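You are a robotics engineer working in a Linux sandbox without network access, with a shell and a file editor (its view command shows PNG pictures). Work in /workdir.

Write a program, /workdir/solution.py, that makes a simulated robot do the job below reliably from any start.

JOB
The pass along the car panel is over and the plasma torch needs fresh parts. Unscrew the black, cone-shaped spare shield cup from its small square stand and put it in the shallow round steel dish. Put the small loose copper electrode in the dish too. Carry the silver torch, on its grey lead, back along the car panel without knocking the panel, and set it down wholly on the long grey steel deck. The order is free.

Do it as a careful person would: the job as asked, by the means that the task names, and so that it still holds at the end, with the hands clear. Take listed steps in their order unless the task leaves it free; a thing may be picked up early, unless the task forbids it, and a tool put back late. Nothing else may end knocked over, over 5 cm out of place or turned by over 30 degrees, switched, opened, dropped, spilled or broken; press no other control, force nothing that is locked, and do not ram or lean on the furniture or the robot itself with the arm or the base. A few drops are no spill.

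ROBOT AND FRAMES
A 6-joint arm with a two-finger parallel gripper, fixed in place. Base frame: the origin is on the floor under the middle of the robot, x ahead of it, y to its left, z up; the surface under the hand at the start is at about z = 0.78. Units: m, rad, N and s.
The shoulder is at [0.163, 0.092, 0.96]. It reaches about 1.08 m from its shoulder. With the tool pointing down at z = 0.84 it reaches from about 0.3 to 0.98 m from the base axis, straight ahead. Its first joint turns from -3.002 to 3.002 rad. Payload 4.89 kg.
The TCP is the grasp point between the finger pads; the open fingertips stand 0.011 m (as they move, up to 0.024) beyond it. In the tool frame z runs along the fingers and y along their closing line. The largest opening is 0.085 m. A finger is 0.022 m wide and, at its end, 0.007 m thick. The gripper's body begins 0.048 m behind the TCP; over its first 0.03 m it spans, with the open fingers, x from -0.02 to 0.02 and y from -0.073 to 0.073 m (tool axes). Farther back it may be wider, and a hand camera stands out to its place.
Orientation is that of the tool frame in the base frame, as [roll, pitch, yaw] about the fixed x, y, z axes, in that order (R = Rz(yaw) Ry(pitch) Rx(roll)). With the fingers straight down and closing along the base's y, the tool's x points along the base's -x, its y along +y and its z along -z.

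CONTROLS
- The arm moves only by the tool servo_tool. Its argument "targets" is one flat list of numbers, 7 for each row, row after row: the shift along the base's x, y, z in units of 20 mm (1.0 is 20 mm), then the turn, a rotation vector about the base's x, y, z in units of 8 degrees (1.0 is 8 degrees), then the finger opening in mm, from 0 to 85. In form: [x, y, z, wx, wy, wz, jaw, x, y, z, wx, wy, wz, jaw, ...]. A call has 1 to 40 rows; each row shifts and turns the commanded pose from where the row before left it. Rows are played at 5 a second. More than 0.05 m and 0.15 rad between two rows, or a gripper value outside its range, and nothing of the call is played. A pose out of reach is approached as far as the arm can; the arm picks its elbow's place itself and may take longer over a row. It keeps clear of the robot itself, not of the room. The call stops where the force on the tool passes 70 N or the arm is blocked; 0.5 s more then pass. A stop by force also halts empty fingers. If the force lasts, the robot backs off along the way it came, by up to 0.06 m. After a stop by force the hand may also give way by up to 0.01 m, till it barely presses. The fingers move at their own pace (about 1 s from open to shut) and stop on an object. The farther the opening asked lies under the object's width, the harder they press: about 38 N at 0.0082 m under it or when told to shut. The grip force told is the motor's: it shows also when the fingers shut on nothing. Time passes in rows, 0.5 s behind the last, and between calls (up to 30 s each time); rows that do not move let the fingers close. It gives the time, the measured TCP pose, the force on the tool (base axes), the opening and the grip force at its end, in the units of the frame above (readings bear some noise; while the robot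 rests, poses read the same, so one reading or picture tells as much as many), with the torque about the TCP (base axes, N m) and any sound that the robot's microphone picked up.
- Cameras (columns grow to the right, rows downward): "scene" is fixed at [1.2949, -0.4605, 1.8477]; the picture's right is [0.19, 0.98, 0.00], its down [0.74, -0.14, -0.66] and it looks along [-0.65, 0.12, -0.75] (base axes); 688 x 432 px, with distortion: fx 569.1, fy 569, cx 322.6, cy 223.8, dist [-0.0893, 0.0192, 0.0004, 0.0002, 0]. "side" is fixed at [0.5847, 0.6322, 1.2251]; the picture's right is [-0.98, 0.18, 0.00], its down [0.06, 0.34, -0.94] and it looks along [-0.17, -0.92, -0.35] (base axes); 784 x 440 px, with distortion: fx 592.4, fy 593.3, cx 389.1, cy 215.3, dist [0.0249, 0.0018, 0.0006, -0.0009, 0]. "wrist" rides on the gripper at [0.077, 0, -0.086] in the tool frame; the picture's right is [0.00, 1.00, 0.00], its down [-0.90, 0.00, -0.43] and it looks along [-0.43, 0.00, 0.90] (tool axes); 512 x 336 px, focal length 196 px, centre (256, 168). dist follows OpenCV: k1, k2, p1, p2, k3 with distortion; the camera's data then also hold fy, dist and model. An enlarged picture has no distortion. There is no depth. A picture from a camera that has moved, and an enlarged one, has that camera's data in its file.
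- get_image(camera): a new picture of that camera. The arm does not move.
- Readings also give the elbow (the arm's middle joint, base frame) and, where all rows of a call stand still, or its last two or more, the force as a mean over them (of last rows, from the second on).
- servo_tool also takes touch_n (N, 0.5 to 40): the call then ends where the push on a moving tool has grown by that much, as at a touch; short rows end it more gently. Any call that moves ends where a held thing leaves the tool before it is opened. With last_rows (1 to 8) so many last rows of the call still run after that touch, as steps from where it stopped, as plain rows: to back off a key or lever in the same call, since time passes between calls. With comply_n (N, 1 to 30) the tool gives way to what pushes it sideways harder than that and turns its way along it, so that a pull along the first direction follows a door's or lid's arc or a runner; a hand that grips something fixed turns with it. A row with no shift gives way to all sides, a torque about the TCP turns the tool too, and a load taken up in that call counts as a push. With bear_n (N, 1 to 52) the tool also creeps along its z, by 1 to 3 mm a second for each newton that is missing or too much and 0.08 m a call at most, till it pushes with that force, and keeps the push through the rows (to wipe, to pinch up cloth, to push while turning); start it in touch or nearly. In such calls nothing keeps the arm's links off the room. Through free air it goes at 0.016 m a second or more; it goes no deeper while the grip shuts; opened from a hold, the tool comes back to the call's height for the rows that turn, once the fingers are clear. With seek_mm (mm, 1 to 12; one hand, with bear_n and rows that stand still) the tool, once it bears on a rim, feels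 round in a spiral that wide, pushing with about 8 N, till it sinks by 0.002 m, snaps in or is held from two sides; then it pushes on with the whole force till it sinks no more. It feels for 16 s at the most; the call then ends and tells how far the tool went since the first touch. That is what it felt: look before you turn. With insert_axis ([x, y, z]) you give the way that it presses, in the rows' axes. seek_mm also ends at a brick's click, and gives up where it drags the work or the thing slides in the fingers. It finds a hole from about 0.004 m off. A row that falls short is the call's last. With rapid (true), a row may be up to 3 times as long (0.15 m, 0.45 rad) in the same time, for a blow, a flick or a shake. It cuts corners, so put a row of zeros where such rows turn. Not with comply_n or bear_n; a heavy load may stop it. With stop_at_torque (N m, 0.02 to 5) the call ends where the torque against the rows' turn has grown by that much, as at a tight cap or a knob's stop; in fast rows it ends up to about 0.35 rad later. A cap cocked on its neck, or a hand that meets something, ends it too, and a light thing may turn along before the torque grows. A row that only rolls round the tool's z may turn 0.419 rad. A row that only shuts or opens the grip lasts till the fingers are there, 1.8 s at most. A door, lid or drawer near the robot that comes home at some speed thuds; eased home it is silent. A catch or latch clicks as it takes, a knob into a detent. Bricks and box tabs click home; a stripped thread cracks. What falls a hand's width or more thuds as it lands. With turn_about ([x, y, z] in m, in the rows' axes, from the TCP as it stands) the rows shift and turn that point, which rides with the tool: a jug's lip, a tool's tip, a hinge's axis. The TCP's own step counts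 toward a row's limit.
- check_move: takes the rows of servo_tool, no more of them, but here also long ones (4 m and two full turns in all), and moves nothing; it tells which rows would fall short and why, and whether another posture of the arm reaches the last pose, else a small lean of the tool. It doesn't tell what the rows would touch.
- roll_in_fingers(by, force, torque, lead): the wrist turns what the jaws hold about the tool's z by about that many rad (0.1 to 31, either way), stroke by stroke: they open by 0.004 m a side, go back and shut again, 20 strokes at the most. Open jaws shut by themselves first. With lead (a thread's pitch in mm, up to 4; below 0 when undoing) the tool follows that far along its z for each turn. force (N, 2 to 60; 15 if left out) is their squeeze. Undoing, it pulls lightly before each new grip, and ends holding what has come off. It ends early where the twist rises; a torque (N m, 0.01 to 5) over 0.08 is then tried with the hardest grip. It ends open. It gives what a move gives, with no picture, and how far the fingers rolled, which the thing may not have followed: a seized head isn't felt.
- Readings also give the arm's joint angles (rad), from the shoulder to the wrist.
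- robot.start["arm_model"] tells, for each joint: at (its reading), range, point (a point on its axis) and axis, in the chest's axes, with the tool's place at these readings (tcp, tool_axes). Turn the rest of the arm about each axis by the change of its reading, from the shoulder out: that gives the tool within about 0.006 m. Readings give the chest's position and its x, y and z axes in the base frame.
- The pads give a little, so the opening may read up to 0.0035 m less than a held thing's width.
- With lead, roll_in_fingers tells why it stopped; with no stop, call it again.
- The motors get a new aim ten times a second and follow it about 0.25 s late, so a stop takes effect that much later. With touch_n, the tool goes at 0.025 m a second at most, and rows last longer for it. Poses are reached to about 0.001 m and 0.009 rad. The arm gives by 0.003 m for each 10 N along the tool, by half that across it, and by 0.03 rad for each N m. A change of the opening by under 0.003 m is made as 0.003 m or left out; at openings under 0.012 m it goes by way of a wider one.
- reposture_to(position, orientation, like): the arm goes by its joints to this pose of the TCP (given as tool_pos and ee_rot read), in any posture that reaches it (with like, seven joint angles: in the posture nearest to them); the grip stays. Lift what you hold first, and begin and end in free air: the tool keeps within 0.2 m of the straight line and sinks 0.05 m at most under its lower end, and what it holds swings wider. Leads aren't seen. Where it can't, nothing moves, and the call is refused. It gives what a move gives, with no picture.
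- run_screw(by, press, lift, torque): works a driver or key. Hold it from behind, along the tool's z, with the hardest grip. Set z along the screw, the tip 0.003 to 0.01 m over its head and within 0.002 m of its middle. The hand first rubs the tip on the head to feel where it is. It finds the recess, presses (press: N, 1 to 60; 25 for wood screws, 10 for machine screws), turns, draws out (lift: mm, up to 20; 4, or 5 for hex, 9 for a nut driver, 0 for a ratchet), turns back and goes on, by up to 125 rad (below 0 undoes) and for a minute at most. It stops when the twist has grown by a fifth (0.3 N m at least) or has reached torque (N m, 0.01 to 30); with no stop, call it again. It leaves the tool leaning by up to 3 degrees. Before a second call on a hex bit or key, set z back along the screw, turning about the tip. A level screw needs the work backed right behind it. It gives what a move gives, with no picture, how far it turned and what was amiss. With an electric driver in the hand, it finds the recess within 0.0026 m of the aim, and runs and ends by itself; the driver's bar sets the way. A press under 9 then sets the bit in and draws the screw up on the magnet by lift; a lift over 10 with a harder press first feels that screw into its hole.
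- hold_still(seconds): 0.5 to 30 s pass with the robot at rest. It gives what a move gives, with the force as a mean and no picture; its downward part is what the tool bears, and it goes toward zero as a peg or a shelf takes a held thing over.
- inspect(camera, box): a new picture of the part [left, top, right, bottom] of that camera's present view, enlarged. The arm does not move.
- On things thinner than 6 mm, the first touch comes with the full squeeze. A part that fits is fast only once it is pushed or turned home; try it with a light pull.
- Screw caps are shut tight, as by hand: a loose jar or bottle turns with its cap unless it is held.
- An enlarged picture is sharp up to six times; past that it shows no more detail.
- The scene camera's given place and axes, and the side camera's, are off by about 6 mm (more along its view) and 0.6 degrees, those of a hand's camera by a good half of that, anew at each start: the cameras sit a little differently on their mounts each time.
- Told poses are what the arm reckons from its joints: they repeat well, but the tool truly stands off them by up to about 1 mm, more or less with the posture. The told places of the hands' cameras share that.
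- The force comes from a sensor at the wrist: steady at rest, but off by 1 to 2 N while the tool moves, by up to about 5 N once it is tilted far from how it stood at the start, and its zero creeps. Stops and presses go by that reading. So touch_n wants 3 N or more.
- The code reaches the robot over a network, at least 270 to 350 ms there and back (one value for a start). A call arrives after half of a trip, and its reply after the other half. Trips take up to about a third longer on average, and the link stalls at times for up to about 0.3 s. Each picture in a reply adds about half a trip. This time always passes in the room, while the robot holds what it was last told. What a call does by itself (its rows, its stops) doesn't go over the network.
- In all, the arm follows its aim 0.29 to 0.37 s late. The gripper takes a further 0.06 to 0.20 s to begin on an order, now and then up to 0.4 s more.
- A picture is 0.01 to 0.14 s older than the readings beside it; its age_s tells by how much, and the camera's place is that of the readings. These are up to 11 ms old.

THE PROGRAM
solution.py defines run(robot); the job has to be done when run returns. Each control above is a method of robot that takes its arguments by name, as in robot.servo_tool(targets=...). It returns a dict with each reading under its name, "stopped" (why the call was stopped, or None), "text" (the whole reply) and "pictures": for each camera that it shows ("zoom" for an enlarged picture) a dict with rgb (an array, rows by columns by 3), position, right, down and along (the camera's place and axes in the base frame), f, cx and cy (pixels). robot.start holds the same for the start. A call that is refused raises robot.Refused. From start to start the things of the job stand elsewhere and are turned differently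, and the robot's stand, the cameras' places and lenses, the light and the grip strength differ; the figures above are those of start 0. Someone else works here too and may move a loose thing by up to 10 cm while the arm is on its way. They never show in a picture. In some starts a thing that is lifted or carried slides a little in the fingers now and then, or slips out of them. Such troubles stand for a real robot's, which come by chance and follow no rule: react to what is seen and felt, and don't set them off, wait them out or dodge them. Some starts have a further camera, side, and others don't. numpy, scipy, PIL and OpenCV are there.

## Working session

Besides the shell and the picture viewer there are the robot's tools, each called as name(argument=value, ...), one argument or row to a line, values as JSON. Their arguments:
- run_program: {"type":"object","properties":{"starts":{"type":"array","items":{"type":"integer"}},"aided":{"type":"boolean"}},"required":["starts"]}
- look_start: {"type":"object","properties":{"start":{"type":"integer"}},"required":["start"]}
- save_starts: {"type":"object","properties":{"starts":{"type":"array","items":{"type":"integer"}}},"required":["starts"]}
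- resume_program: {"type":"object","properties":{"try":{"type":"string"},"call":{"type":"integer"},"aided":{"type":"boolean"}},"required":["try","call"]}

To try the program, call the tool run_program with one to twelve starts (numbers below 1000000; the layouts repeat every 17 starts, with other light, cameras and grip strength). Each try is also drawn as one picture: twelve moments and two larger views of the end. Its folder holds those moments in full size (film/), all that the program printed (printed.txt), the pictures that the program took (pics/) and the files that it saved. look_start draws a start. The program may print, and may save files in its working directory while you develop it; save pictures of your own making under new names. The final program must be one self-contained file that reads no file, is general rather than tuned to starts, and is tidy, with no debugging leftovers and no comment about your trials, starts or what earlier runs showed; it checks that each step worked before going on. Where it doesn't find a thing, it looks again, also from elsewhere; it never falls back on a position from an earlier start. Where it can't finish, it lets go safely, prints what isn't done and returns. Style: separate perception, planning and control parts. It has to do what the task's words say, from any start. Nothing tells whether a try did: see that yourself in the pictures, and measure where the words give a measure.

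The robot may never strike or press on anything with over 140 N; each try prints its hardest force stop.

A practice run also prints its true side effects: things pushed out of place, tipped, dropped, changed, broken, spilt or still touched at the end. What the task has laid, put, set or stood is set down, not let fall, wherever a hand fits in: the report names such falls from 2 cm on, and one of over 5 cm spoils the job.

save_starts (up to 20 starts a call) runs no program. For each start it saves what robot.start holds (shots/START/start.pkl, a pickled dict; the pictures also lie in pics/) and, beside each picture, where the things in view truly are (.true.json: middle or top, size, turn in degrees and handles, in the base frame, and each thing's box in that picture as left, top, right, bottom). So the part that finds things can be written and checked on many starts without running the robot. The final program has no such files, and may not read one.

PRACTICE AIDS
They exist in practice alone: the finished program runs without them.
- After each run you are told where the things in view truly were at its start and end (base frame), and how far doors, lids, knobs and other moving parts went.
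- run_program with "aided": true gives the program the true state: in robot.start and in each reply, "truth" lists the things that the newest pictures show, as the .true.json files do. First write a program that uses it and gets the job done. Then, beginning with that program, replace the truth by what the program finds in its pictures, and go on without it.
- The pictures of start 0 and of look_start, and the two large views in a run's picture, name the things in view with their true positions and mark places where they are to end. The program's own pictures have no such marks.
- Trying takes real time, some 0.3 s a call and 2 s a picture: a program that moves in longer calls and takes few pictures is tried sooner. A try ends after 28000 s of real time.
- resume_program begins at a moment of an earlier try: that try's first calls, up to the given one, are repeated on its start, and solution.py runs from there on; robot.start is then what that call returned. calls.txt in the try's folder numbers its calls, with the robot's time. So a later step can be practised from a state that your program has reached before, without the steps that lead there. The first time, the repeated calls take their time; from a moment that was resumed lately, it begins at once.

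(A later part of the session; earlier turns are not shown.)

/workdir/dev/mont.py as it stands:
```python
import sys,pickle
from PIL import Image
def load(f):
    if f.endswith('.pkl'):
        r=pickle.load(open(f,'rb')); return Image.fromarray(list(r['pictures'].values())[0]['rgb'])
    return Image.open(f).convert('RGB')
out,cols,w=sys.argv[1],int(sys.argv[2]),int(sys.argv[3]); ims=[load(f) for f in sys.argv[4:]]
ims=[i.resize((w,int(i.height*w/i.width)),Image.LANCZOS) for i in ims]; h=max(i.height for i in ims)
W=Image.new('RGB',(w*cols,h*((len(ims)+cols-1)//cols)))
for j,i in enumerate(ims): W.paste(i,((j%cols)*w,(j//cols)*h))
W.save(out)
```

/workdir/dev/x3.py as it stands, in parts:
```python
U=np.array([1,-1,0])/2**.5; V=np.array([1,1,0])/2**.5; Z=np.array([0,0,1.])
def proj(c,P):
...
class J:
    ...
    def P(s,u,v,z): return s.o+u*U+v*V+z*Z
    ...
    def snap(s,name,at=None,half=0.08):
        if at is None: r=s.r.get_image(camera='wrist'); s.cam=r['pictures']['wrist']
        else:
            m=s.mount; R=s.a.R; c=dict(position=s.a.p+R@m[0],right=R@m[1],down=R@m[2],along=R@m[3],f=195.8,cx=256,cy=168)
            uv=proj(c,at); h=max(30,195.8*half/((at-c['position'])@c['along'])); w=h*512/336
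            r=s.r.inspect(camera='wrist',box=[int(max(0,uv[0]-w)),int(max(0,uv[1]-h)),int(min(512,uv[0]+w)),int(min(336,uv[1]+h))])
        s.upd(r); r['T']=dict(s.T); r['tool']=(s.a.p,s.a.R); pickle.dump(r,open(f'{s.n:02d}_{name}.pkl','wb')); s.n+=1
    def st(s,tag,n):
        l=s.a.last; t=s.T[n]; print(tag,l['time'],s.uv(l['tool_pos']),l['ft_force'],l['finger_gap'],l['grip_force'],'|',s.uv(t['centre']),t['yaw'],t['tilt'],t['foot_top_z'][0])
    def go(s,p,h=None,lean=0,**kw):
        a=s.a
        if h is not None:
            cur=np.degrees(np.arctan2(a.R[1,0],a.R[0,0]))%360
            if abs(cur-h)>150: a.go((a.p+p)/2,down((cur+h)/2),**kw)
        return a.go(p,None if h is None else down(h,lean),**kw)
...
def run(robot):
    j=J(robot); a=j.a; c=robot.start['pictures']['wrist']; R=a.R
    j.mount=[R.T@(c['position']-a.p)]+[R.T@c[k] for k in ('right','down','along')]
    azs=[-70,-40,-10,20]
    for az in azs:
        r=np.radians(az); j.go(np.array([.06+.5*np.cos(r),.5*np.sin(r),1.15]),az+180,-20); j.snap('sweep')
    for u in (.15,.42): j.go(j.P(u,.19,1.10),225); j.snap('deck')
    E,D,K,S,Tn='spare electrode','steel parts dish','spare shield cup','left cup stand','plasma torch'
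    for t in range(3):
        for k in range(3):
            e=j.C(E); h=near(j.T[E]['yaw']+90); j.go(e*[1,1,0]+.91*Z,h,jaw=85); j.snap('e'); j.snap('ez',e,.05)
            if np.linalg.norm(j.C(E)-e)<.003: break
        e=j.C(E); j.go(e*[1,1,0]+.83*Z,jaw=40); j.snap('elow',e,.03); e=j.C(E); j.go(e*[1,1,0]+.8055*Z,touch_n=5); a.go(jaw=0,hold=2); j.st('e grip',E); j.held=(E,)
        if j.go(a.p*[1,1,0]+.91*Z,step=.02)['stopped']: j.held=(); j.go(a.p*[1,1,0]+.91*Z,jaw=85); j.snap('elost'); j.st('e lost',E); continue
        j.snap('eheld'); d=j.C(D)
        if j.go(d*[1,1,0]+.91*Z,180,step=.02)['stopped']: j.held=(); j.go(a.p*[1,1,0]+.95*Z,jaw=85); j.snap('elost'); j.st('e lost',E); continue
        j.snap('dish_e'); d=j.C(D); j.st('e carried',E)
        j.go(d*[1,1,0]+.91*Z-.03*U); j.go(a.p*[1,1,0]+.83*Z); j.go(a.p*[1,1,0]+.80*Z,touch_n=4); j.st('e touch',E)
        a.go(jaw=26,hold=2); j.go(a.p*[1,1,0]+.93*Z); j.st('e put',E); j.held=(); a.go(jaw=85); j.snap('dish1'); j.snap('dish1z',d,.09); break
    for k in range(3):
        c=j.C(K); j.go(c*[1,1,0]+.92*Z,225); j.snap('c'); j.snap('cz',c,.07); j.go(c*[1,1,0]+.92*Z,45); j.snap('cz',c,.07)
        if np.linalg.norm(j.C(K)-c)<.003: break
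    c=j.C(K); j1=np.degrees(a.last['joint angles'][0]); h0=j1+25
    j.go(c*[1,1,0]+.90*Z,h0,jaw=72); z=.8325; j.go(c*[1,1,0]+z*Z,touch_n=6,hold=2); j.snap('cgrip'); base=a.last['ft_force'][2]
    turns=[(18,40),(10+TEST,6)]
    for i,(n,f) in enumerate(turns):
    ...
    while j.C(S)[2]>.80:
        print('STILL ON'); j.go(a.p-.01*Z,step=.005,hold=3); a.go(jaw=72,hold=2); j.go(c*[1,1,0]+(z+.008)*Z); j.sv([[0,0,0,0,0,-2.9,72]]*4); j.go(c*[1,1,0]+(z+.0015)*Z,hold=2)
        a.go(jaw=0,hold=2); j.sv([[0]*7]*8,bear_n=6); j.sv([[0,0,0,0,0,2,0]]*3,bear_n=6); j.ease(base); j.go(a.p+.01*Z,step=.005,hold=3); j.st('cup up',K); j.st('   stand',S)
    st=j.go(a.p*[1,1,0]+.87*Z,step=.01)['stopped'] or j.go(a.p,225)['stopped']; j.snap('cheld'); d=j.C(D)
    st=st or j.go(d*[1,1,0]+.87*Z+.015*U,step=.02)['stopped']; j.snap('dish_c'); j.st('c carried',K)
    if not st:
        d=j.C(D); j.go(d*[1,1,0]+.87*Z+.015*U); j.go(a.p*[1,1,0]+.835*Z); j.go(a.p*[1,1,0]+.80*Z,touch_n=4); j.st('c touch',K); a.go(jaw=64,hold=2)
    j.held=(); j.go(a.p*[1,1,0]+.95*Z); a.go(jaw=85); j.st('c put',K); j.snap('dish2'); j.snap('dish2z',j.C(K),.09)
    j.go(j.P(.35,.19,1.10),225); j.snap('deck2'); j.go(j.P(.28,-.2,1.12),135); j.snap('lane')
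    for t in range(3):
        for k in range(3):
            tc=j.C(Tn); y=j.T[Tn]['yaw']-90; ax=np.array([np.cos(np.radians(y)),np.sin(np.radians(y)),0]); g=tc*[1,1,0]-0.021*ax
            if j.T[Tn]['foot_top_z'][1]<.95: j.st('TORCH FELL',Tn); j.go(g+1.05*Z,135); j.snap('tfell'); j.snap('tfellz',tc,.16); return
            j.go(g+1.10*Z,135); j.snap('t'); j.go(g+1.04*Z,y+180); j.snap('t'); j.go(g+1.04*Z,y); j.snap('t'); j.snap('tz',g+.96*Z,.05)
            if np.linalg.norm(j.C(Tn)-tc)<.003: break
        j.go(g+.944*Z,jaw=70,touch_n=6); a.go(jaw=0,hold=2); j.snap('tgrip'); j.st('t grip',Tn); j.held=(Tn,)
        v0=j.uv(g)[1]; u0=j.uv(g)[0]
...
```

run_program(
  starts=[1,2],
  aided=true,
)

```text
start 1: the program ran to its end; ended at 222 s after 122 calls; force stops 0; side effects: none; picture: runs/010_start1/film.png
truly, at the start (base frame, m): left cup stand middle [0.668, -0.039, 0.797], turned 135.0 degrees; spare shield cup middle [0.668, -0.039, 0.84], turned 135.0 degrees; steel parts dish middle [0.766, 0.053, 0.801], turned -49.0 degrees; spare electrode middle [0.83, -0.194, 0.785], turned -134.0 degrees; plasma torch middle [0.262, -0.6, 0.871], turned 133.0 degrees; steel deck top [1.103, -0.467, 0.78], turned 135.0 degrees; tape measure middle [0.615, 0.198, 0.813], turned -145.0 degrees
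truly, at the end (base frame, m): left cup stand middle [0.668, -0.039, 0.797], turned 136.0 degrees; spare shield cup middle [0.777, 0.042, 0.831], turned 101.0 degrees; steel parts dish middle [0.766, 0.053, 0.801], turned -49.0 degrees; spare electrode middle [0.743, 0.074, 0.799], turned -90.0 degrees; plasma torch middle [0.802, -0.181, 0.872], turned 122.0 degrees; steel deck top [1.103, -0.467, 0.78], turned 135.0 degrees; shield cup middle [0.899, -0.124, 0.81], turned 122.0 degrees
truly, parts that move: near right strap turns from 0 (shut) to 50 (open) degrees: -0 at the start, -0 to -0 on the way, -0 at the end
9, 0.1841, 0.8438] [-0.2, 0.0, -5.2] 0.0496 41.8 | [0.2397, 0.1836, 0.852] -55.0 0 0.814
   stand 120.7 [0.2399, 0.1841, 0.8438] [-0.2, 0.0, -5.2] 0.0496 41.8 | [0.2397, 0.1836, 0.807] 136.0 0 0.79
STILL ON
   MOVED left cup stand 122.9 [0.2397, 0.1836, 0.807] [0.2397, 0.1836, 0.797] 136.0 136.0 0 tcp [0.2403, 0.1844, 0.8345]
cup up 139.7 [0.2411, 0.1843, 0.8446] [-0.8, -0.3, -1.7] 0.05 43.0 | [0.2411, 0.185, 0.852] -7.0 0 0.815
   stand 139.7 [0.2411, 0.1843, 0.8446] [-0.8, -0.3, -1.7] 0.05 43.0 | [0.2404, 0.1843, 0.797] 136.0 0 0.78
c carried 148.2 [0.2594, 0.3185, 0.8707] [-0.9, -0.5, -1.4] 0.0496 41.2 | [0.2595, 0.3179, 0.878] 101.0 1 0.841
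   NOTE 152.7 [0.2601, 0.3185, 0.8238] [-0.3, -0.2, 0.9] 0.0496 ["stopped in row 1: the force on the tool changed by as much as was asked; the commanded pose now lies on the row's line, as far along as the tool got"]
c touch 152.7 [0.2601, 0.3185, 0.8238] [-0.3, -0.2, 0.9] 0.0496 41.5 | [0.2602, 0.3186, 0.831] 101.0 0 0.794
c put 158.0 [0.2599, 0.3186, 0.9502] [-1.0, -0.1, -0.6] 0.0853 0.1 | [0.2602, 0.3186, 0.831] 101.0 0 0.794
t grip 187.5 [0.3497, -0.5209, 0.9444] [-0.3, -1.1, 0.8] 0.0359 43.8 | [0.35, -0.4995, 0.871] 133.0 90 0.78
t go 189.3 [0.3486, -0.521, 0.9552] [-1.8, -0.3, -14.5] 0.0359 44.0 | [0.3493, -0.4988, 0.882] 133.0 90 0.79
t go 191.6 [0.3211, -0.4692, 0.9649] [-1.4, -1.4, -15.9] 0.0359 43.5 | [0.3224, -0.4465, 0.892] 133.0 89 0.798
t go 197.2 [0.3188, -0.2013, 0.96] [-2.2, -1.6, -16.7] 0.0359 43.5 | [0.3203, -0.1785, 0.887] 133.0 89 0.793
t go 199.7 [0.32, -0.1691, 1.0001] [-2.7, -1.9, -18.4] 0.0357 43.9 | [0.321, -0.1452, 0.927] 133.0 87 0.831
t go 202.8 [0.3784, -0.0597, 1.0007] [-5.8, 2.7, -14.9] 0.0359 44.5 | [0.379, -0.0363, 0.927] 131.0 88 0.832
t go 206.4 [0.4393, 0.0771, 0.9971] [-8.6, -0.9, -17.1] 0.0359 43.6 | [0.4405, 0.1001, 0.924] 132.0 88 0.829
t go 209.6 [0.4407, 0.1713, 1.0003] [-7.6, -0.7, -17.7] 0.0359 43.5 | [0.4419, 0.1949, 0.927] 132.0 87 0.831
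t go 211.2 [0.4412, 0.1706, 0.9711] [-4.5, 0.5, -14.2] 0.0359 44.2 | [0.4426, 0.1942, 0.898] 133.0 88 0.803
   NOTE 213.5 [0.4413, 0.171, 0.9494] [-2.0, -0.1, -9.8] 0.0359 ["stopped in row 2: the force on the tool changed by as much as was asked; the commanded pose now lies on the row's line, as far along as the tool got"]
t touch 213.5 [0.4413, 0.171, 0.9494] [-2.0, -0.1, -9.8] 0.0359 43.7 | [0.4426, 0.1885, 0.873] 131.0 94 0.774
t put 217.9 [0.4415, 0.1713, 1.0797] [-0.6, -0.1, -0.4] 0.0703 0.0 | [0.4356, 0.1786, 0.872] 122.0 90 0.78

start 2: the program ran to its end; ended at 219 s after 121 calls; force stops 0; side effects: none; picture: runs/010_start2/film.png
truly, at the start (base frame, m): left cup stand middle [0.608, -0.212, 0.797], turned 135.0 degrees; spare shield cup middle [0.608, -0.212, 0.84], turned 135.0 degrees; steel parts dish middle [0.74, -0.008, 0.801], turned 44.0 degrees; spare electrode middle [0.841, -0.084, 0.785], turned -169.0 degrees; plasma torch middle [0.227, -0.636, 0.871], turned 133.0 degrees; steel deck top [1.068, -0.502, 0.78], turned 135.0 degrees; shield cup middle [0.309, -0.558, 0.809], turned 133.0 degrees; near right strap nut middle [0.527, -0.465, 0.812], turned 135.0 degrees; near right strap middle [0.554, -0.466, 0.805], turned to -0.0 degrees (shut 0.0, open 50.0)
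truly, at the end (base frame, m): left cup stand middle [0.608, -0.212, 0.797], turned 136.0 degrees; spare shield cup middle [0.751, -0.019, 0.831], turned 123.0 degrees; steel parts dish middle [0.74, -0.008, 0.801], turned 44.0 degrees; spare electrode middle [0.719, 0.014, 0.799], turned -90.0 degrees; plasma torch middle [0.767, -0.216, 0.872], turned 123.0 degrees; steel deck top [1.068, -0.502, 0.78], turned 135.0 degrees; shield cup middle [0.863, -0.157, 0.81], turned 123.0 degrees; tape measure middle [0.555, 0.025, 0.813], turned -145.0 degrees
truly, parts that move: near right strap turns from 0 (shut) to 50 (open) degrees: -0 at the start, -0 to -0 on the way, -0 at the end
5.9 [0.3186, 0.0696, 0.8447] [0.1, 0.0, -5.0] 0.0499 39.9 | [0.3196, 0.0697, 0.852] -56.0 0 0.815
   stand 115.9 [0.3186, 0.0696, 0.8447] [0.1, 0.0, -5.0] 0.0499 39.9 | [0.3196, 0.0697, 0.807] 136.0 0 0.79
STILL ON
   MOVED left cup stand 118.0 [0.3196, 0.0697, 0.807] [0.3196, 0.0697, 0.797] 136.0 136.0 0 tcp [0.3191, 0.0698, 0.8347]
cup up 134.4 [0.3193, 0.0697, 0.8442] [-0.3, -0.2, -1.4] 0.0489 39.7 | [0.3196, 0.0697, 0.852] -9.0 0 0.814
   stand 134.4 [0.3193, 0.0697, 0.8442] [-0.3, -0.2, -1.4] 0.0489 39.7 | [0.3196, 0.0697, 0.797] 136.0 0 0.78
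c carried 144.3 [0.2829, 0.3082, 0.8699] [0.4, -0.6, -1.3] 0.0489 39.4 | [0.2835, 0.308, 0.878] 123.0 0 0.84
   NOTE 148.8 [0.2842, 0.3068, 0.8235] [0.3, -0.6, -0.3] 0.0489 ["stopped in row 1: the force on the tool changed by as much as was asked; the commanded pose now lies on the row's line, as far along as the tool got"]
c touch 148.8 [0.2842, 0.3068, 0.8235] [0.3, -0.6, -0.3] 0.0489 39.3 | [0.2843, 0.3073, 0.831] 123.0 0 0.794
c put 154.0 [0.284, 0.3065, 0.9503] [0.0, -0.5, -0.3] 0.0853 0.1 | [0.2843, 0.3073, 0.831] 123.0 0 0.794
t grip 184.9 [0.3494, -0.5201, 0.9443] [-1.1, 0.8, 0.4] 0.0359 41.2 | [0.35, -0.4995, 0.871] 134.0 90 0.78
t go 186.8 [0.3495, -0.5206, 0.9595] [-1.6, -1.1, -14.0] 0.0359 40.7 | [0.3507, -0.5002, 0.886] 133.0 90 0.795
t go 188.9 [0.3201, -0.4699, 0.96] [-1.4, -1.4, -16.4] 0.0359 41.4 | [0.321, -0.4479, 0.887] 134.0 89 0.793
t go 194.4 [0.3203, -0.2, 0.9608] [-1.5, -1.8, -16.7] 0.0359 41.2 | [0.321, -0.1778, 0.888] 133.0 88 0.793
t go 196.9 [0.3196, -0.1704, 0.999] [-1.4, -2.2, -18.2] 0.0359 40.7 | [0.321, -0.1467, 0.926] 133.0 86 0.828
t go 200.0 [0.3784, -0.059, 1.0] [-4.3, 3.2, -15.6] 0.0359 40.9 | [0.3783, -0.0356, 0.927] 130.0 87 0.829
t go 203.6 [0.4403, 0.0779, 0.9986] [-7.4, -0.6, -17.3] 0.0364 40.9 | [0.4412, 0.0994, 0.925] 132.0 88 0.83
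t go 206.6 [0.4396, 0.1705, 0.9996] [-6.8, -0.6, -17.2] 0.0364 40.8 | [0.4405, 0.1935, 0.926] 132.0 87 0.83
t go 208.1 [0.4406, 0.1715, 0.9725] [-3.8, 0.6, -14.5] 0.0364 40.5 | [0.4419, 0.1921, 0.898] 132.0 89 0.805
   NOTE 210.5 [0.4407, 0.1718, 0.9501] [-3.2, 0.3, -11.4] 0.0364 ["stopped in row 2: the force on the tool changed by as much as was asked; the commanded pose now lies on the row's line, as far along as the tool got"]
t touch 210.5 [0.4407, 0.1718, 0.9501] [-3.2, 0.3, -11.4] 0.0364 40.5 | [0.4419, 0.1878, 0.873] 131.0 94 0.774
t put 214.8 [0.4415, 0.1717, 1.0794] [0.4, -0.3, 0.0] 0.0705 0.0 | [0.4349, 0.1793, 0.872] 123.0 90 0.78
```

```bash
cd /workdir; head -n -12 runs/*_start1/printed.txt | cut -c1-200
```

```text
e grip 29.9 [0.4651, 0.1889, 0.8054] [-0.6, 0.0, 0.4] 0.0124 43.9 | [0.4639, 0.1885, 0.785] -134.0 2 0.779
e carried 36.2 [0.2447, 0.3186, 0.9096] [-0.3, -0.4, -0.5] 0.0124 43.4 | [0.2447, 0.3172, 0.89] -90.0 2 0.884
   NOTE 41.2 [0.2147, 0.3186, 0.8195] [-0.2, 0.2, 0.7] 0.0124 ["stopped in row 1: the force on the tool changed by as much as was asked; the commanded pose now lies on the row's line, as far along as 
e touch 41.2 [0.2147, 0.3186, 0.8195] [-0.2, 0.2, 0.7] 0.0124 43.9 | [0.2143, 0.3179, 0.799] -90.0 2 0.793
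e put 44.8 [0.2147, 0.3182, 0.9298] [-0.9, 0.1, -0.6] 0.026 0.0 | [0.2143, 0.3179, 0.799] -90.0 2 0.793
turned 74.2 [0.2412, 0.1846, 0.8298] [-5.3, 0.8, 38.4] 0.0487 42.1 | [0.2411, 0.185, 0.841] 65.0 0 0.804
   stand 74.2 [0.2412, 0.1846, 0.8298] [-5.3, 0.8, 38.4] 0.0487 42.1 | [0.2411, 0.185, 0.797] 135.0 0 0.78
turned 96.6 [0.2404, 0.1847, 0.8343] [0.2, 1.1, 6.4] 0.0491 43.1 | [0.2404, 0.1843, 0.842] -103.0 0 0.804
   stand 96.6 [0.2404, 0.1847, 0.8343] [0.2, 1.1, 6.4] 0.0491 43.1 | [0.2404, 0.1843, 0.797] 135.0 0 0.78
   MOVED left cup stand 101.0 [0.2397, 0.1836, 0.797] [0.2397, 0.1836, 0.806] 135.0 135.0 0 tcp [0.2396, 0.1841, 0.8437]
cup up 101.0 [0.2396, 0.1841, 0.8437] [-0.7, -0.5, -5.2] 0.0491 42.4 | [0.2397, 0.1836, 0.851] -103.0 0 0.814
   stand 101.0 [0.2396, 0.1841, 0.8437] [-0.7, -0.5, -5.2] 0.0491 42.4 | [0.2397, 0.1836, 0.806] 135.0 0 0.789
STILL ON
   MOVED left cup stand 103.8 [0.2397, 0.1836, 0.806] [0.2404, 0.1843, 0.797] 135.0 135.0 0 tcp [0.2399, 0.1843, 0.8343]
   MOVED left cup stand 120.7 [0.2397, 0.1836, 0.797] [0.2397, 0.1836, 0.807] 135.0 136.0 0 tcp [0.2399, 0.1841, 0.8438]
cup up 120.7 [0.2399, 0.1841, 0.8438] [-0.2, 0.0, -5.2] 0.0496 41.8 | [0.2397, 0.1836, 0.852] -55.0 0 0.814
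   stand 120.7 [0.2399, 0.1841, 0.8438] [-0.2, 0.0, -5.2] 0.0496 41.8 | [0.2397, 0.1836, 0.807] 136.0 0 0.79
STILL ON
   MOVED left cup stand 122.9 [0.2397, 0.1836, 0.807] [0.2397, 0.1836, 0.797] 136.0 136.0 0 tcp [0.2403, 0.1844, 0.8345]
cup up 139.7 [0.2411, 0.1843, 0.8446] [-0.8, -0.3, -1.7] 0.05 43.0 | [0.2411, 0.185, 0.852] -7.0 0 0.815
   stand 139.7 [0.2411, 0.1843, 0.8446] [-0.8, -0.3, -1.7] 0.05 43.0 | [0.2404, 0.1843, 0.797] 136.0 0 0.78
c carried 148.2 [0.2594, 0.3185, 0.8707] [-0.9, -0.5, -1.4] 0.0496 41.2 | [0.2595, 0.3179, 0.878] 101.0 1 0.841
   NOTE 152.7 [0.2601, 0.3185, 0.8238] [-0.3, -0.2, 0.9] 0.0496 ["stopped in row 1: the force on the tool changed by as much as was asked; the commanded pose now lies on the row's line, as far along a
c touch 152.7 [0.2601, 0.3185, 0.8238] [-0.3, -0.2, 0.9] 0.0496 41.5 | [0.2602, 0.3186, 0.831] 101.0 0 0.794
c put 158.0 [0.2599, 0.3186, 0.9502] [-1.0, -0.1, -0.6] 0.0853 0.1 | [0.2602, 0.3186, 0.831] 101.0 0 0.794
```

```bash
cd /workdir/runs/010_start1; ls *.pkl | tr '\n' ' '; python3 ../../dev/mont.py ../../dev/a.png 5 410 *.pkl
```

```text
00_sweep.pkl 01_sweep.pkl 02_sweep.pkl 03_sweep.pkl 04_deck.pkl 05_deck.pkl 06_e.pkl 07_ez.pkl 08_elow.pkl 09_eheld.pkl 10_dish_e.pkl 11_dish1.pkl 12_dish1z.pkl 13_c.pkl 14_cz.pkl 15_cz.pkl 16_cgrip.pkl 17_cturned.pkl 18_cturned.pkl 19_cup_up.pkl 20_cheld.pkl 21_dish_c.pkl 22_dish2.pkl 23_dish2z.pkl 24_deck2.pkl 25_lane.pkl 26_t.pkl 27_t.pkl 28_t.pkl 29_tz.pkl 30_tgrip.pkl 31_theld.pkl 32_theld.pkl 33_tput.pkl 34_end.pkl 
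```

View /workdir/dev/a.png

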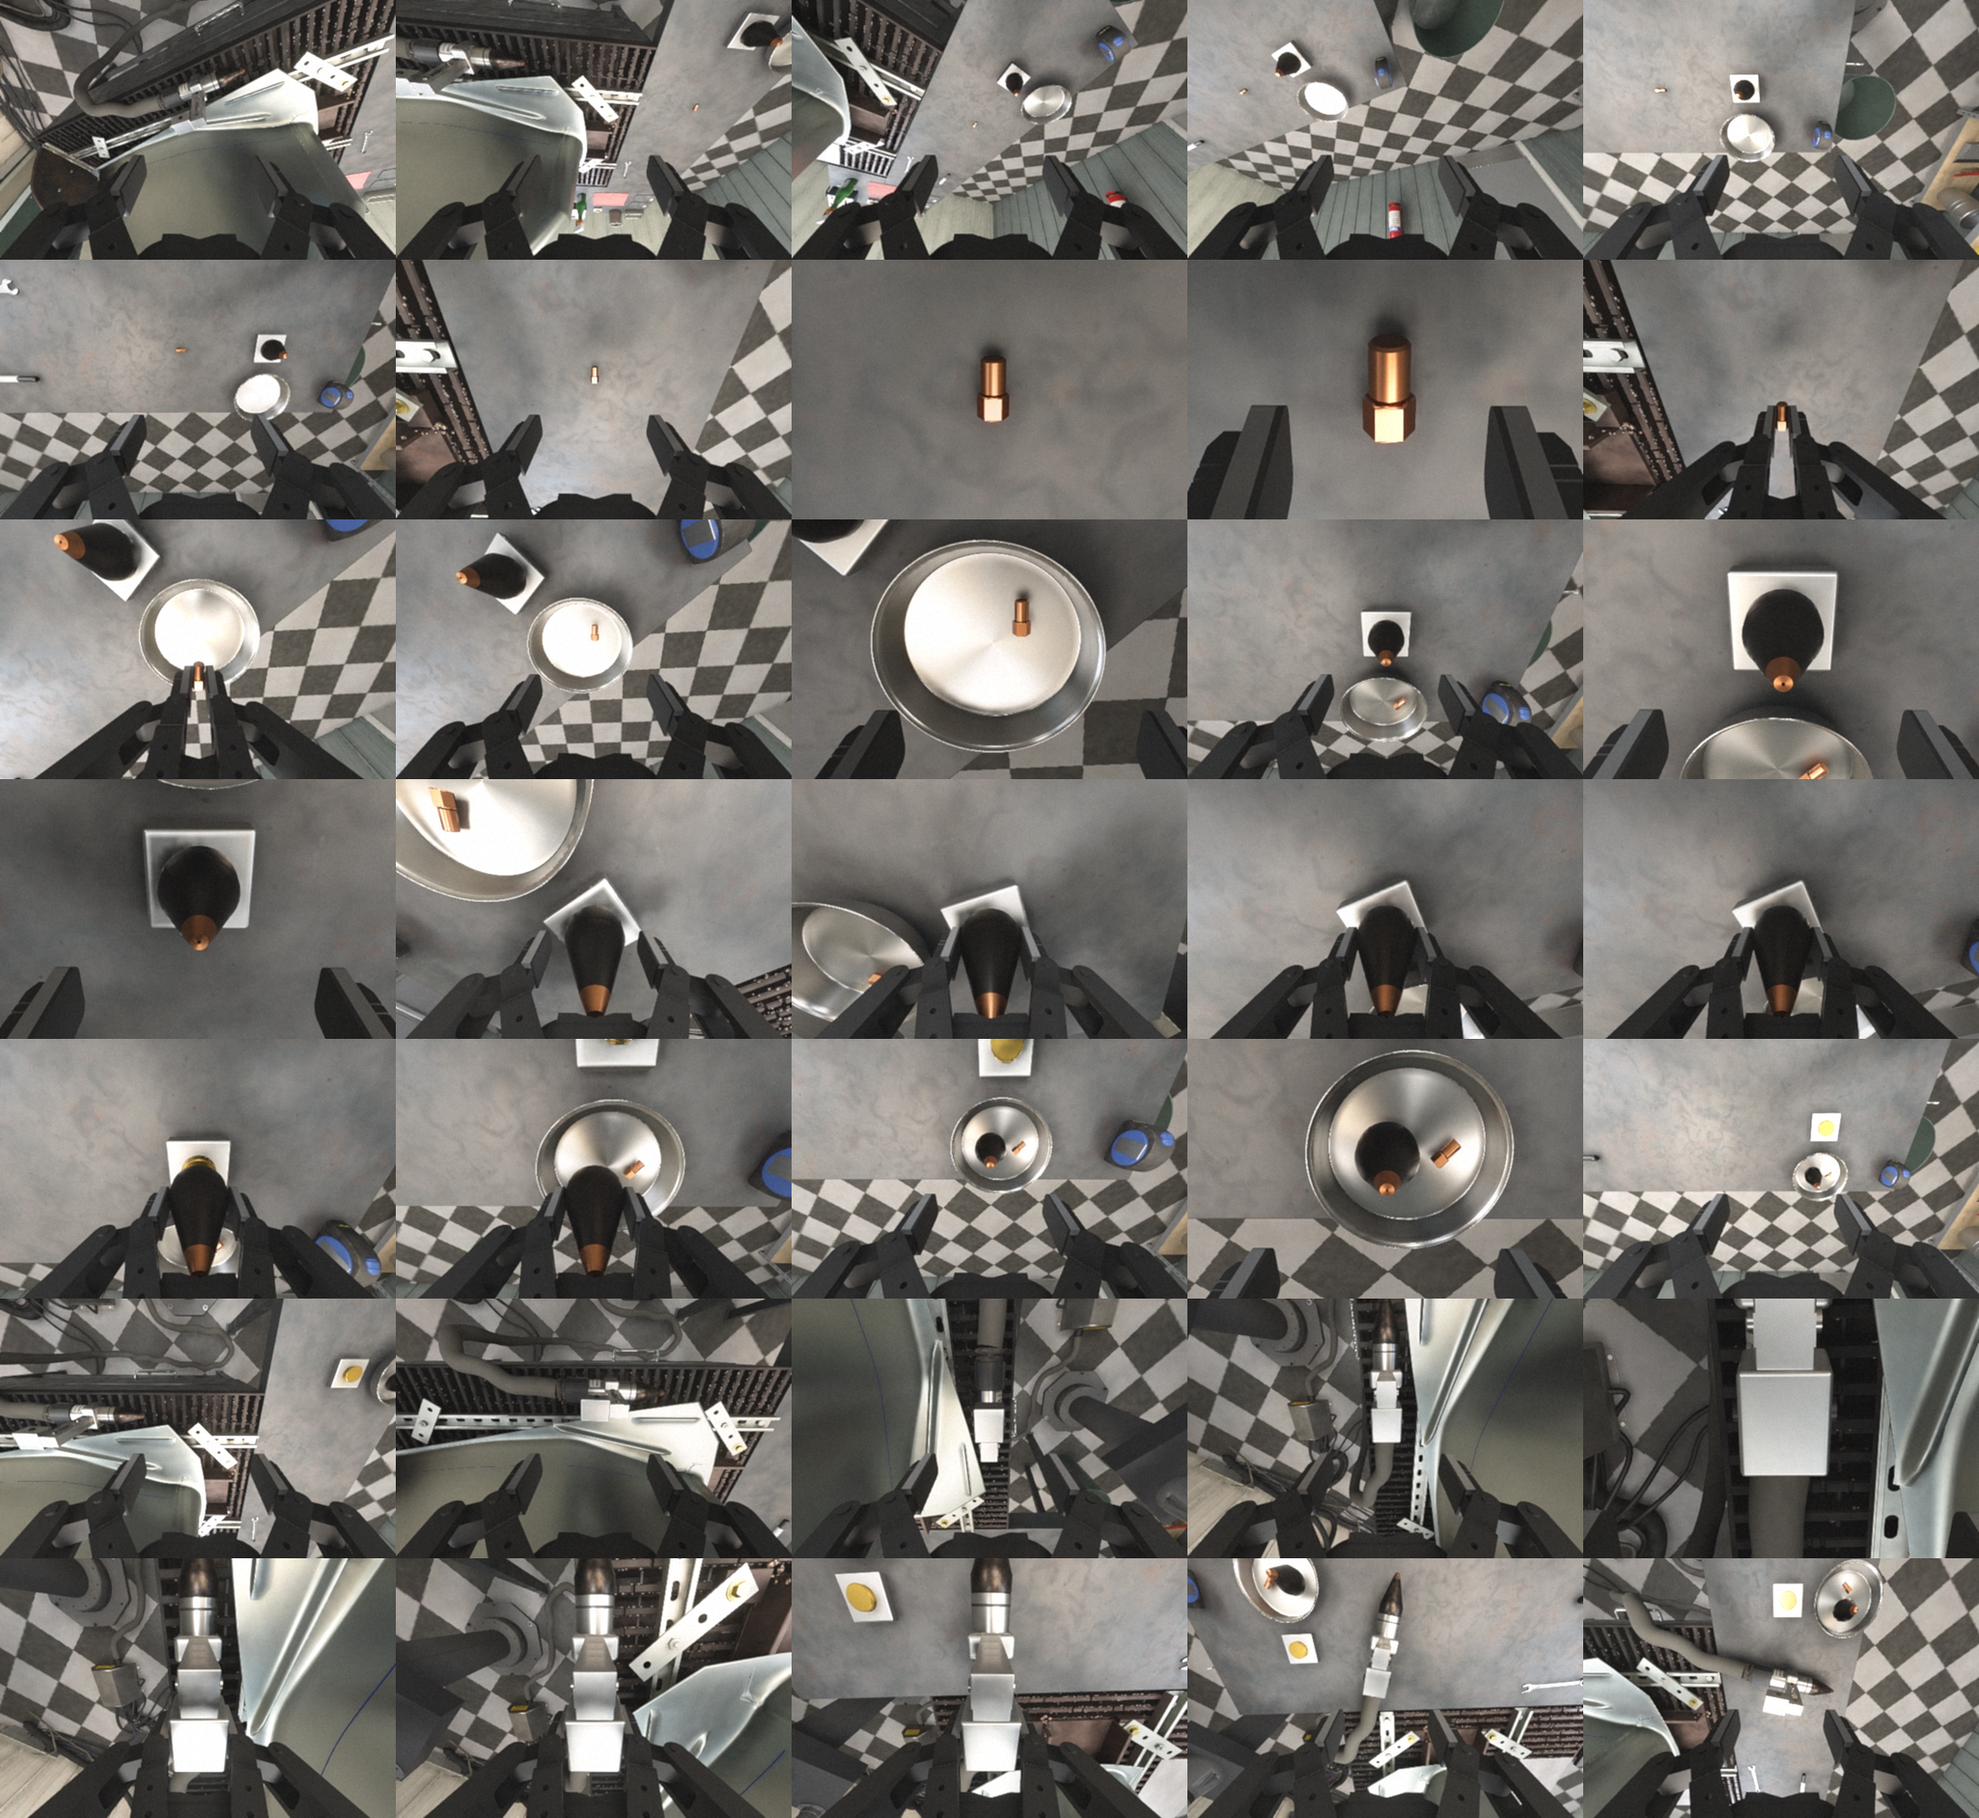

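```bash
cd /workdir; python3 - <<'E'
s=open('dev/x3.py').read()
s=s.replace("az+180,-20)","az+180,-8)").replace("j.P(u,.19,1.10),225); j.snap('deck')","j.P(u,.15,1.14),225); j.snap('deck')").replace("j.P(.35,.19,1.10),225","j.P(.35,.15,1.14),225").replace("TEST=2","TEST=8")
s=s.replace("U=np.array","""_print=print
def print(*k):
    with open('log.txt','a') as f: _print(*k,file=f)
    t=' '.join(map(str,k))
    if ('MOVED' in t or 'NOTE' in t or 'lost' in t or 'FELL' in t or 'STILL' in t) and 'as much as was asked' not in t: _print(t[:260])
U=np.array""",1)
s=s.replace("'eheld'); d","'eheld'); d").replace(".83*Z); j.go(a.p*[1,1,0]+.80*Z,touch_n=4); j.st('e touch'",".835*Z); j.go(a.p*[1,1,0]+.81*Z,touch_n=4); j.st('e touch'")
open('dev/x3.py','w').write(s)
E
cat dev/xlib.py dev/x3.py > solution.py
```

```text
(no output)
```

run_program(
  starts=[3,4,5,6,7,9,10,11],
  aided=true,
)

```text
start 3: the program ran to its end; ended at 182 s after 101 calls; force stops 0; side effects: none; picture: runs/011_start3/film.png
truly, at the start (base frame, m): left cup stand middle [0.607, -0.1, 0.797], turned 135.0 degrees; spare shield cup middle [0.607, -0.1, 0.84], turned 135.0 degrees; steel parts dish middle [0.798, 0.037, 0.801], turned -40.0 degrees; spare electrode middle [0.772, -0.241, 0.785], turned -31.0 degrees; plasma torch middle [0.262, -0.6, 0.871], turned 133.0 degrees; steel deck top [1.103, -0.467, 0.78], turned 135.0 degrees; near right strap nut middle [0.562, -0.429, 0.812], turned 135.0 degrees; near right strap middle [0.589, -0.43, 0.805], turned to -0.0 degrees (shut 0.0, open 50.0)
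truly, at the end (base frame, m): left cup stand middle [0.607, -0.1, 0.797], turned 135.0 degrees; spare shield cup middle [0.809, 0.026, 0.831], turned -75.0 degrees; steel parts dish middle [0.798, 0.037, 0.801], turned -40.0 degrees; spare electrode middle [0.775, 0.059, 0.799], turned -88.0 degrees; plasma torch middle [0.803, -0.178, 0.872], turned 122.0 degrees; steel deck top [1.103, -0.467, 0.78], turned 135.0 degrees; shield cup middle [0.9, -0.119, 0.81], turned 122.0 degrees; tape measure middle [0.554, 0.137, 0.813], turned -145.0 degrees
truly, parts that move: near right strap turns from 0 (shut) to 50 (open) degrees: -0 at the start, -0 to -0 on the way, -0 at the end; near left strap turns from 0 (shut) to 50 (open) degrees: 0 at the start, 0 to 0 on the way, 0 at the end

start 4: the program ran to its end; ended at 185 s after 102 calls; force stops 0; side effects: none; picture: runs/011_start4/film.png
truly, at the start (base frame, m): left cup stand middle [0.682, -0.095, 0.797], turned 135.0 degrees; spare shield cup middle [0.682, -0.095, 0.84], turned 135.0 degrees; steel parts dish middle [0.689, 0.067, 0.801], turned 135.0 degrees; spare electrode middle [0.763, -0.059, 0.785], turned 28.0 degrees; plasma torch middle [0.262, -0.671, 0.871], turned 133.0 degrees; steel deck top [1.103, -0.537, 0.78], turned 135.0 degrees; near right strap nut middle [0.562, -0.5, 0.812], turned 135.0 degrees; near right strap middle [0.589, -0.501, 0.805], turned to -0.0 degrees (shut 0.0, open 50.0); shield cup middle [0.344, -0.594, 0.809], turned 133.0 degrees
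truly, at the end (base frame, m): left cup stand middle [0.682, -0.095, 0.797], turned 135.0 degrees; spare shield cup middle [0.7, 0.056, 0.831], turned -78.0 degrees; steel parts dish middle [0.689, 0.067, 0.801], turned 135.0 degrees; spare electrode middle [0.668, 0.088, 0.799], turned 90.0 degrees; plasma torch middle [0.804, -0.251, 0.872], turned 122.0 degrees; steel deck top [1.103, -0.537, 0.78], turned 135.0 degrees; shield cup middle [0.901, -0.193, 0.81], turned 122.0 degrees
truly, parts that move: near right strap turns from 0 (shut) to 50 (open) degrees: -0 at the start, -0 to -0 on the way, -0 at the end

start 5: the program ran to its end; ended at 189 s after 103 calls; force stops 0; side effects: none; picture: runs/011_start5/film.png
truly, at the start (base frame, m): left cup stand middle [0.671, -0.204, 0.797], turned 135.0 degrees; spare shield cup middle [0.671, -0.204, 0.84], turned 135.0 degrees; steel parts dish middle [0.678, -0.042, 0.801], turned 135.0 degrees; spare electrode middle [0.918, -0.239, 0.785], turned 179.0 degrees; plasma torch middle [0.298, -0.636, 0.871], turned 133.0 degrees; steel deck top [1.138, -0.502, 0.78], turned 135.0 degrees; tape measure middle [0.618, 0.033, 0.813], turned -145.0 degrees
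truly, at the end (base frame, m): left cup stand middle [0.671, -0.204, 0.797], turned 136.0 degrees; spare shield cup middle [0.689, -0.052, 0.831], turned -67.0 degrees; steel parts dish middle [0.678, -0.042, 0.801], turned 135.0 degrees; spare electrode middle [0.657, -0.021, 0.799], turned 90.0 degrees; plasma torch middle [0.837, -0.217, 0.872], turned 122.0 degrees; steel deck top [1.138, -0.502, 0.78], turned 135.0 degrees; shield cup middle [0.934, -0.159, 0.81], turned 122.0 degrees; tape measure middle [0.618, 0.033, 0.813], turned -145.0 degrees
truly, parts that move: near right strap turns from 0 (shut) to 50 (open) degrees: -0 at the start, -0 to -0 on the way, -0 at the end

start 6: the program ran to its end; ended at 191 s after 102 calls; force stops 0; side effects: none; picture: runs/011_start6/film.png
truly, at the start (base frame, m): left cup stand middle [0.646, -0.132, 0.797], turned 135.0 degrees; spare shield cup middle [0.646, -0.132, 0.84], turned 135.0 degrees; steel parts dish middle [0.75, -0.026, 0.801], turned -51.0 degrees; spare electrode middle [0.706, 0.174, 0.785], turned 0.0 degrees; plasma torch middle [0.298, -0.636, 0.871], turned 133.0 degrees; steel deck top [1.138, -0.502, 0.78], turned 135.0 degrees; tape measure middle [0.592, 0.105, 0.813], turned -145.0 degrees
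truly, at the end (base frame, m): left cup stand middle [0.646, -0.131, 0.797], turned 138.0 degrees; spare shield cup middle [0.762, -0.036, 0.831], turned -72.0 degrees; steel parts dish middle [0.75, -0.026, 0.801], turned -51.0 degrees; spare electrode middle [0.729, -0.005, 0.799], turned 90.0 degrees; plasma torch middle [0.827, -0.217, 0.872], turned 121.0 degrees; steel deck top [1.138, -0.502, 0.78], turned 135.0 degrees; shield cup middle [0.925, -0.161, 0.81], turned 121.0 degrees; tape measure middle [0.592, 0.105, 0.813], turned -145.0 degrees
truly, parts that move: near right strap turns from 0 (shut) to 50 (open) degrees: -0 at the start, -0 to -0 on the way, -0 at the end

start 7: the program crashed; ended at 25 s after 17 calls; force stops 0; side effects: none; picture: runs/011_start7/film.png
truly, at the start (base frame, m): left cup stand middle [0.528, -0.18, 0.797], turned 135.0 degrees; spare shield cup middle [0.528, -0.18, 0.84], turned 135.0 degrees; steel parts dish middle [0.702, 0.053, 0.801], turned 33.0 degrees; spare electrode middle [0.608, -0.149, 0.785], turned 49.0 degrees; plasma torch middle [0.227, -0.636, 0.871], turned 133.0 degrees; tape measure middle [0.474, 0.057, 0.813], turned -145.0 degrees
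truly, at the end (base frame, m): left cup stand middle [0.528, -0.18, 0.797], turned 135.0 degrees; spare shield cup middle [0.528, -0.18, 0.84], turned 135.0 degrees; steel parts dish middle [0.702, 0.053, 0.801], turned 33.0 degrees; spare electrode middle [0.686, -0.191, 0.785], turned 44.0 degrees; plasma torch middle [0.227, -0.636, 0.871], turned 133.0 degrees; tape measure middle [0.474, 0.057, 0.813], turned -145.0 degrees; near right strap middle [0.554, -0.466, 0.805], turned to -0.0 degrees (shut 0.0, open 50.0); near right strap nut middle [0.527, -0.465, 0.812], turned 135.0 degrees
truly, parts that move: near right strap turns from 0 (shut) to 50 (open) degrees: -0 at the start, -0 to -0 on the way, -0 at the end
   MOVED spare electrode 24.6 [0.2751, 0.1143, 0.785] [0.3168, 0.1263, 0.785] 49.0 47.0 2 tcp [0.2748, 0.1137, 0.8296]
Traceback (most recent call last):
  File "solution.py", line 100, in run
    e=j.C(E); j.go(e*[1,1,0]+.83*Z,jaw=40); j.snap('elow',e,.03); e=j.C(E); j.go(e*[1,1,0]+.8055*Z,touch_n=5); a.go(jaw=0,hold=2); j.st('e grip',E); j.held=(E,)
                                            ~~~~~~^^^^^^^^^^^^^^
  File "solution.py", line 71, in snap
    s.upd(r); r['T']=dict(s.T); r['tool']=(s.a.p,s.a.R); pickle.dump(r,open(f'{s.n:02d}_{name}.pkl','wb')); s.n+=1
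    ~~~~~^^^
  File "solution.py", line 60, in upd
    if d>0.008: print('   MOVED',n,r['time'],s.uv(s.T[n]['centre']),s.uv(t['centre']),s.T[n]['yaw'],t['yaw'],t['tilt'],'tcp',s.uv(s.a.p))
                                   ~^^^^^^^^
KeyError: 'time'

start 9: the program ran to its end; ended at 191 s after 103 calls; force stops 0; side effects: none; picture: runs/011_start9/film.png
truly, at the start (base frame, m): left cup stand middle [0.681, -0.144, 0.797], turned 135.0 degrees; spare shield cup middle [0.681, -0.144, 0.84], turned 135.0 degrees; steel parts dish middle [0.688, 0.019, 0.801], turned 135.0 degrees; spare electrode middle [0.879, 0.029, 0.785], turned -160.0 degrees; plasma torch middle [0.298, -0.565, 0.871], turned 133.0 degrees; steel deck top [1.138, -0.431, 0.78], turned 135.0 degrees; shield cup middle [0.379, -0.488, 0.809], turned 133.0 degrees
truly, at the end (base frame, m): left cup stand middle [0.681, -0.144, 0.797], turned 135.0 degrees; spare shield cup middle [0.698, 0.008, 0.831], turned -72.0 degrees; steel parts dish middle [0.688, 0.019, 0.801], turned 135.0 degrees; spare electrode middle [0.665, 0.041, 0.799], turned -89.0 degrees; plasma torch middle [0.839, -0.144, 0.872], turned 123.0 degrees; steel deck top [1.138, -0.431, 0.78], turned 135.0 degrees; shield cup middle [0.935, -0.086, 0.81], turned 123.0 degrees; tape measure middle [0.628, 0.094, 0.813], turned -145.0 degrees
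truly, parts that move: near right strap turns from 0 (shut) to 50 (open) degrees: -0 at the start, -0 to -0 on the way, -0 at the end

start 10: the program ran to its end; ended at 182 s after 101 calls; force stops 0; side effects: none; picture: runs/011_start10/film.png
truly, at the start (base frame, m): left cup stand middle [0.574, -0.133, 0.797], turned 135.0 degrees; spare shield cup middle [0.574, -0.133, 0.84], turned 135.0 degrees; steel parts dish middle [0.581, 0.03, 0.801], turned 135.0 degrees; spare electrode middle [0.774, 0.048, 0.785], turned 163.0 degrees; plasma torch middle [0.227, -0.636, 0.871], turned 133.0 degrees; steel deck top [1.068, -0.502, 0.78], turned 135.0 degrees; shield cup middle [0.309, -0.558, 0.809], turned 133.0 degrees; near right strap nut middle [0.527, -0.465, 0.812], turned 135.0 degrees; near right strap middle [0.554, -0.466, 0.805], turned to -0.0 degrees (shut 0.0, open 50.0)
truly, at the end (base frame, m): left cup stand middle [0.574, -0.132, 0.797], turned 136.0 degrees; spare shield cup middle [0.591, 0.02, 0.831], turned -68.0 degrees; steel parts dish middle [0.581, 0.03, 0.801], turned 135.0 degrees; spare electrode middle [0.561, 0.052, 0.799], turned 90.0 degrees; plasma torch middle [0.765, -0.217, 0.872], turned 122.0 degrees; steel deck top [1.068, -0.502, 0.78], turned 135.0 degrees; shield cup middle [0.862, -0.16, 0.81], turned 122.0 degrees; tape measure middle [0.521, 0.104, 0.813], turned -145.0 degrees
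truly, parts that move: near right strap turns from 0 (shut) to 50 (open) degrees: -0 at the start, -0 to -0 on the way, -0 at the end

start 11: the program ran to its end; ended at 186 s after 102 calls; force stops 0; side effects: none; picture: runs/011_start11/film.png
truly, at the start (base frame, m): left cup stand middle [0.747, -0.03, 0.797], turned 135.0 degrees; spare shield cup middle [0.747, -0.03, 0.84], turned 135.0 degrees; steel parts dish middle [0.754, 0.132, 0.801], turned 135.0 degrees; spare electrode middle [0.873, -0.203, 0.785], turned -98.0 degrees; plasma torch middle [0.333, -0.6, 0.871], turned 133.0 degrees; steel deck top [1.174, -0.467, 0.78], turned 135.0 degrees; tape measure middle [0.694, 0.207, 0.813], turned -145.0 degrees
truly, at the end (base frame, m): left cup stand middle [0.747, -0.029, 0.797], turned 136.0 degrees; spare shield cup middle [0.765, 0.121, 0.831], turned -83.0 degrees; steel parts dish middle [0.754, 0.132, 0.801], turned 135.0 degrees; spare electrode middle [0.731, 0.154, 0.799], turned -88.0 degrees; plasma torch middle [0.873, -0.179, 0.872], turned 123.0 degrees; steel deck top [1.174, -0.467, 0.78], turned 135.0 degrees; shield cup middle [0.968, -0.119, 0.81], turned 123.0 degrees
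truly, parts that move: near right strap turns from 0 (shut) to 50 (open) degrees: -0 at the start, -0 to -0 on the way, -0 at the end
```

```bash
df -h /workdir | tail -1
```

```text
/dev/vda        252G  1.9G   80G   3% /
```

```bash
cd /workdir; sed -i "s/print('   MOVED',n,r\['time'\]/print('   MOVED',n,r.get('time')/" dev/x3.py; cat dev/xlib.py dev/x3.py > solution.py
```

```text
(no output)
```

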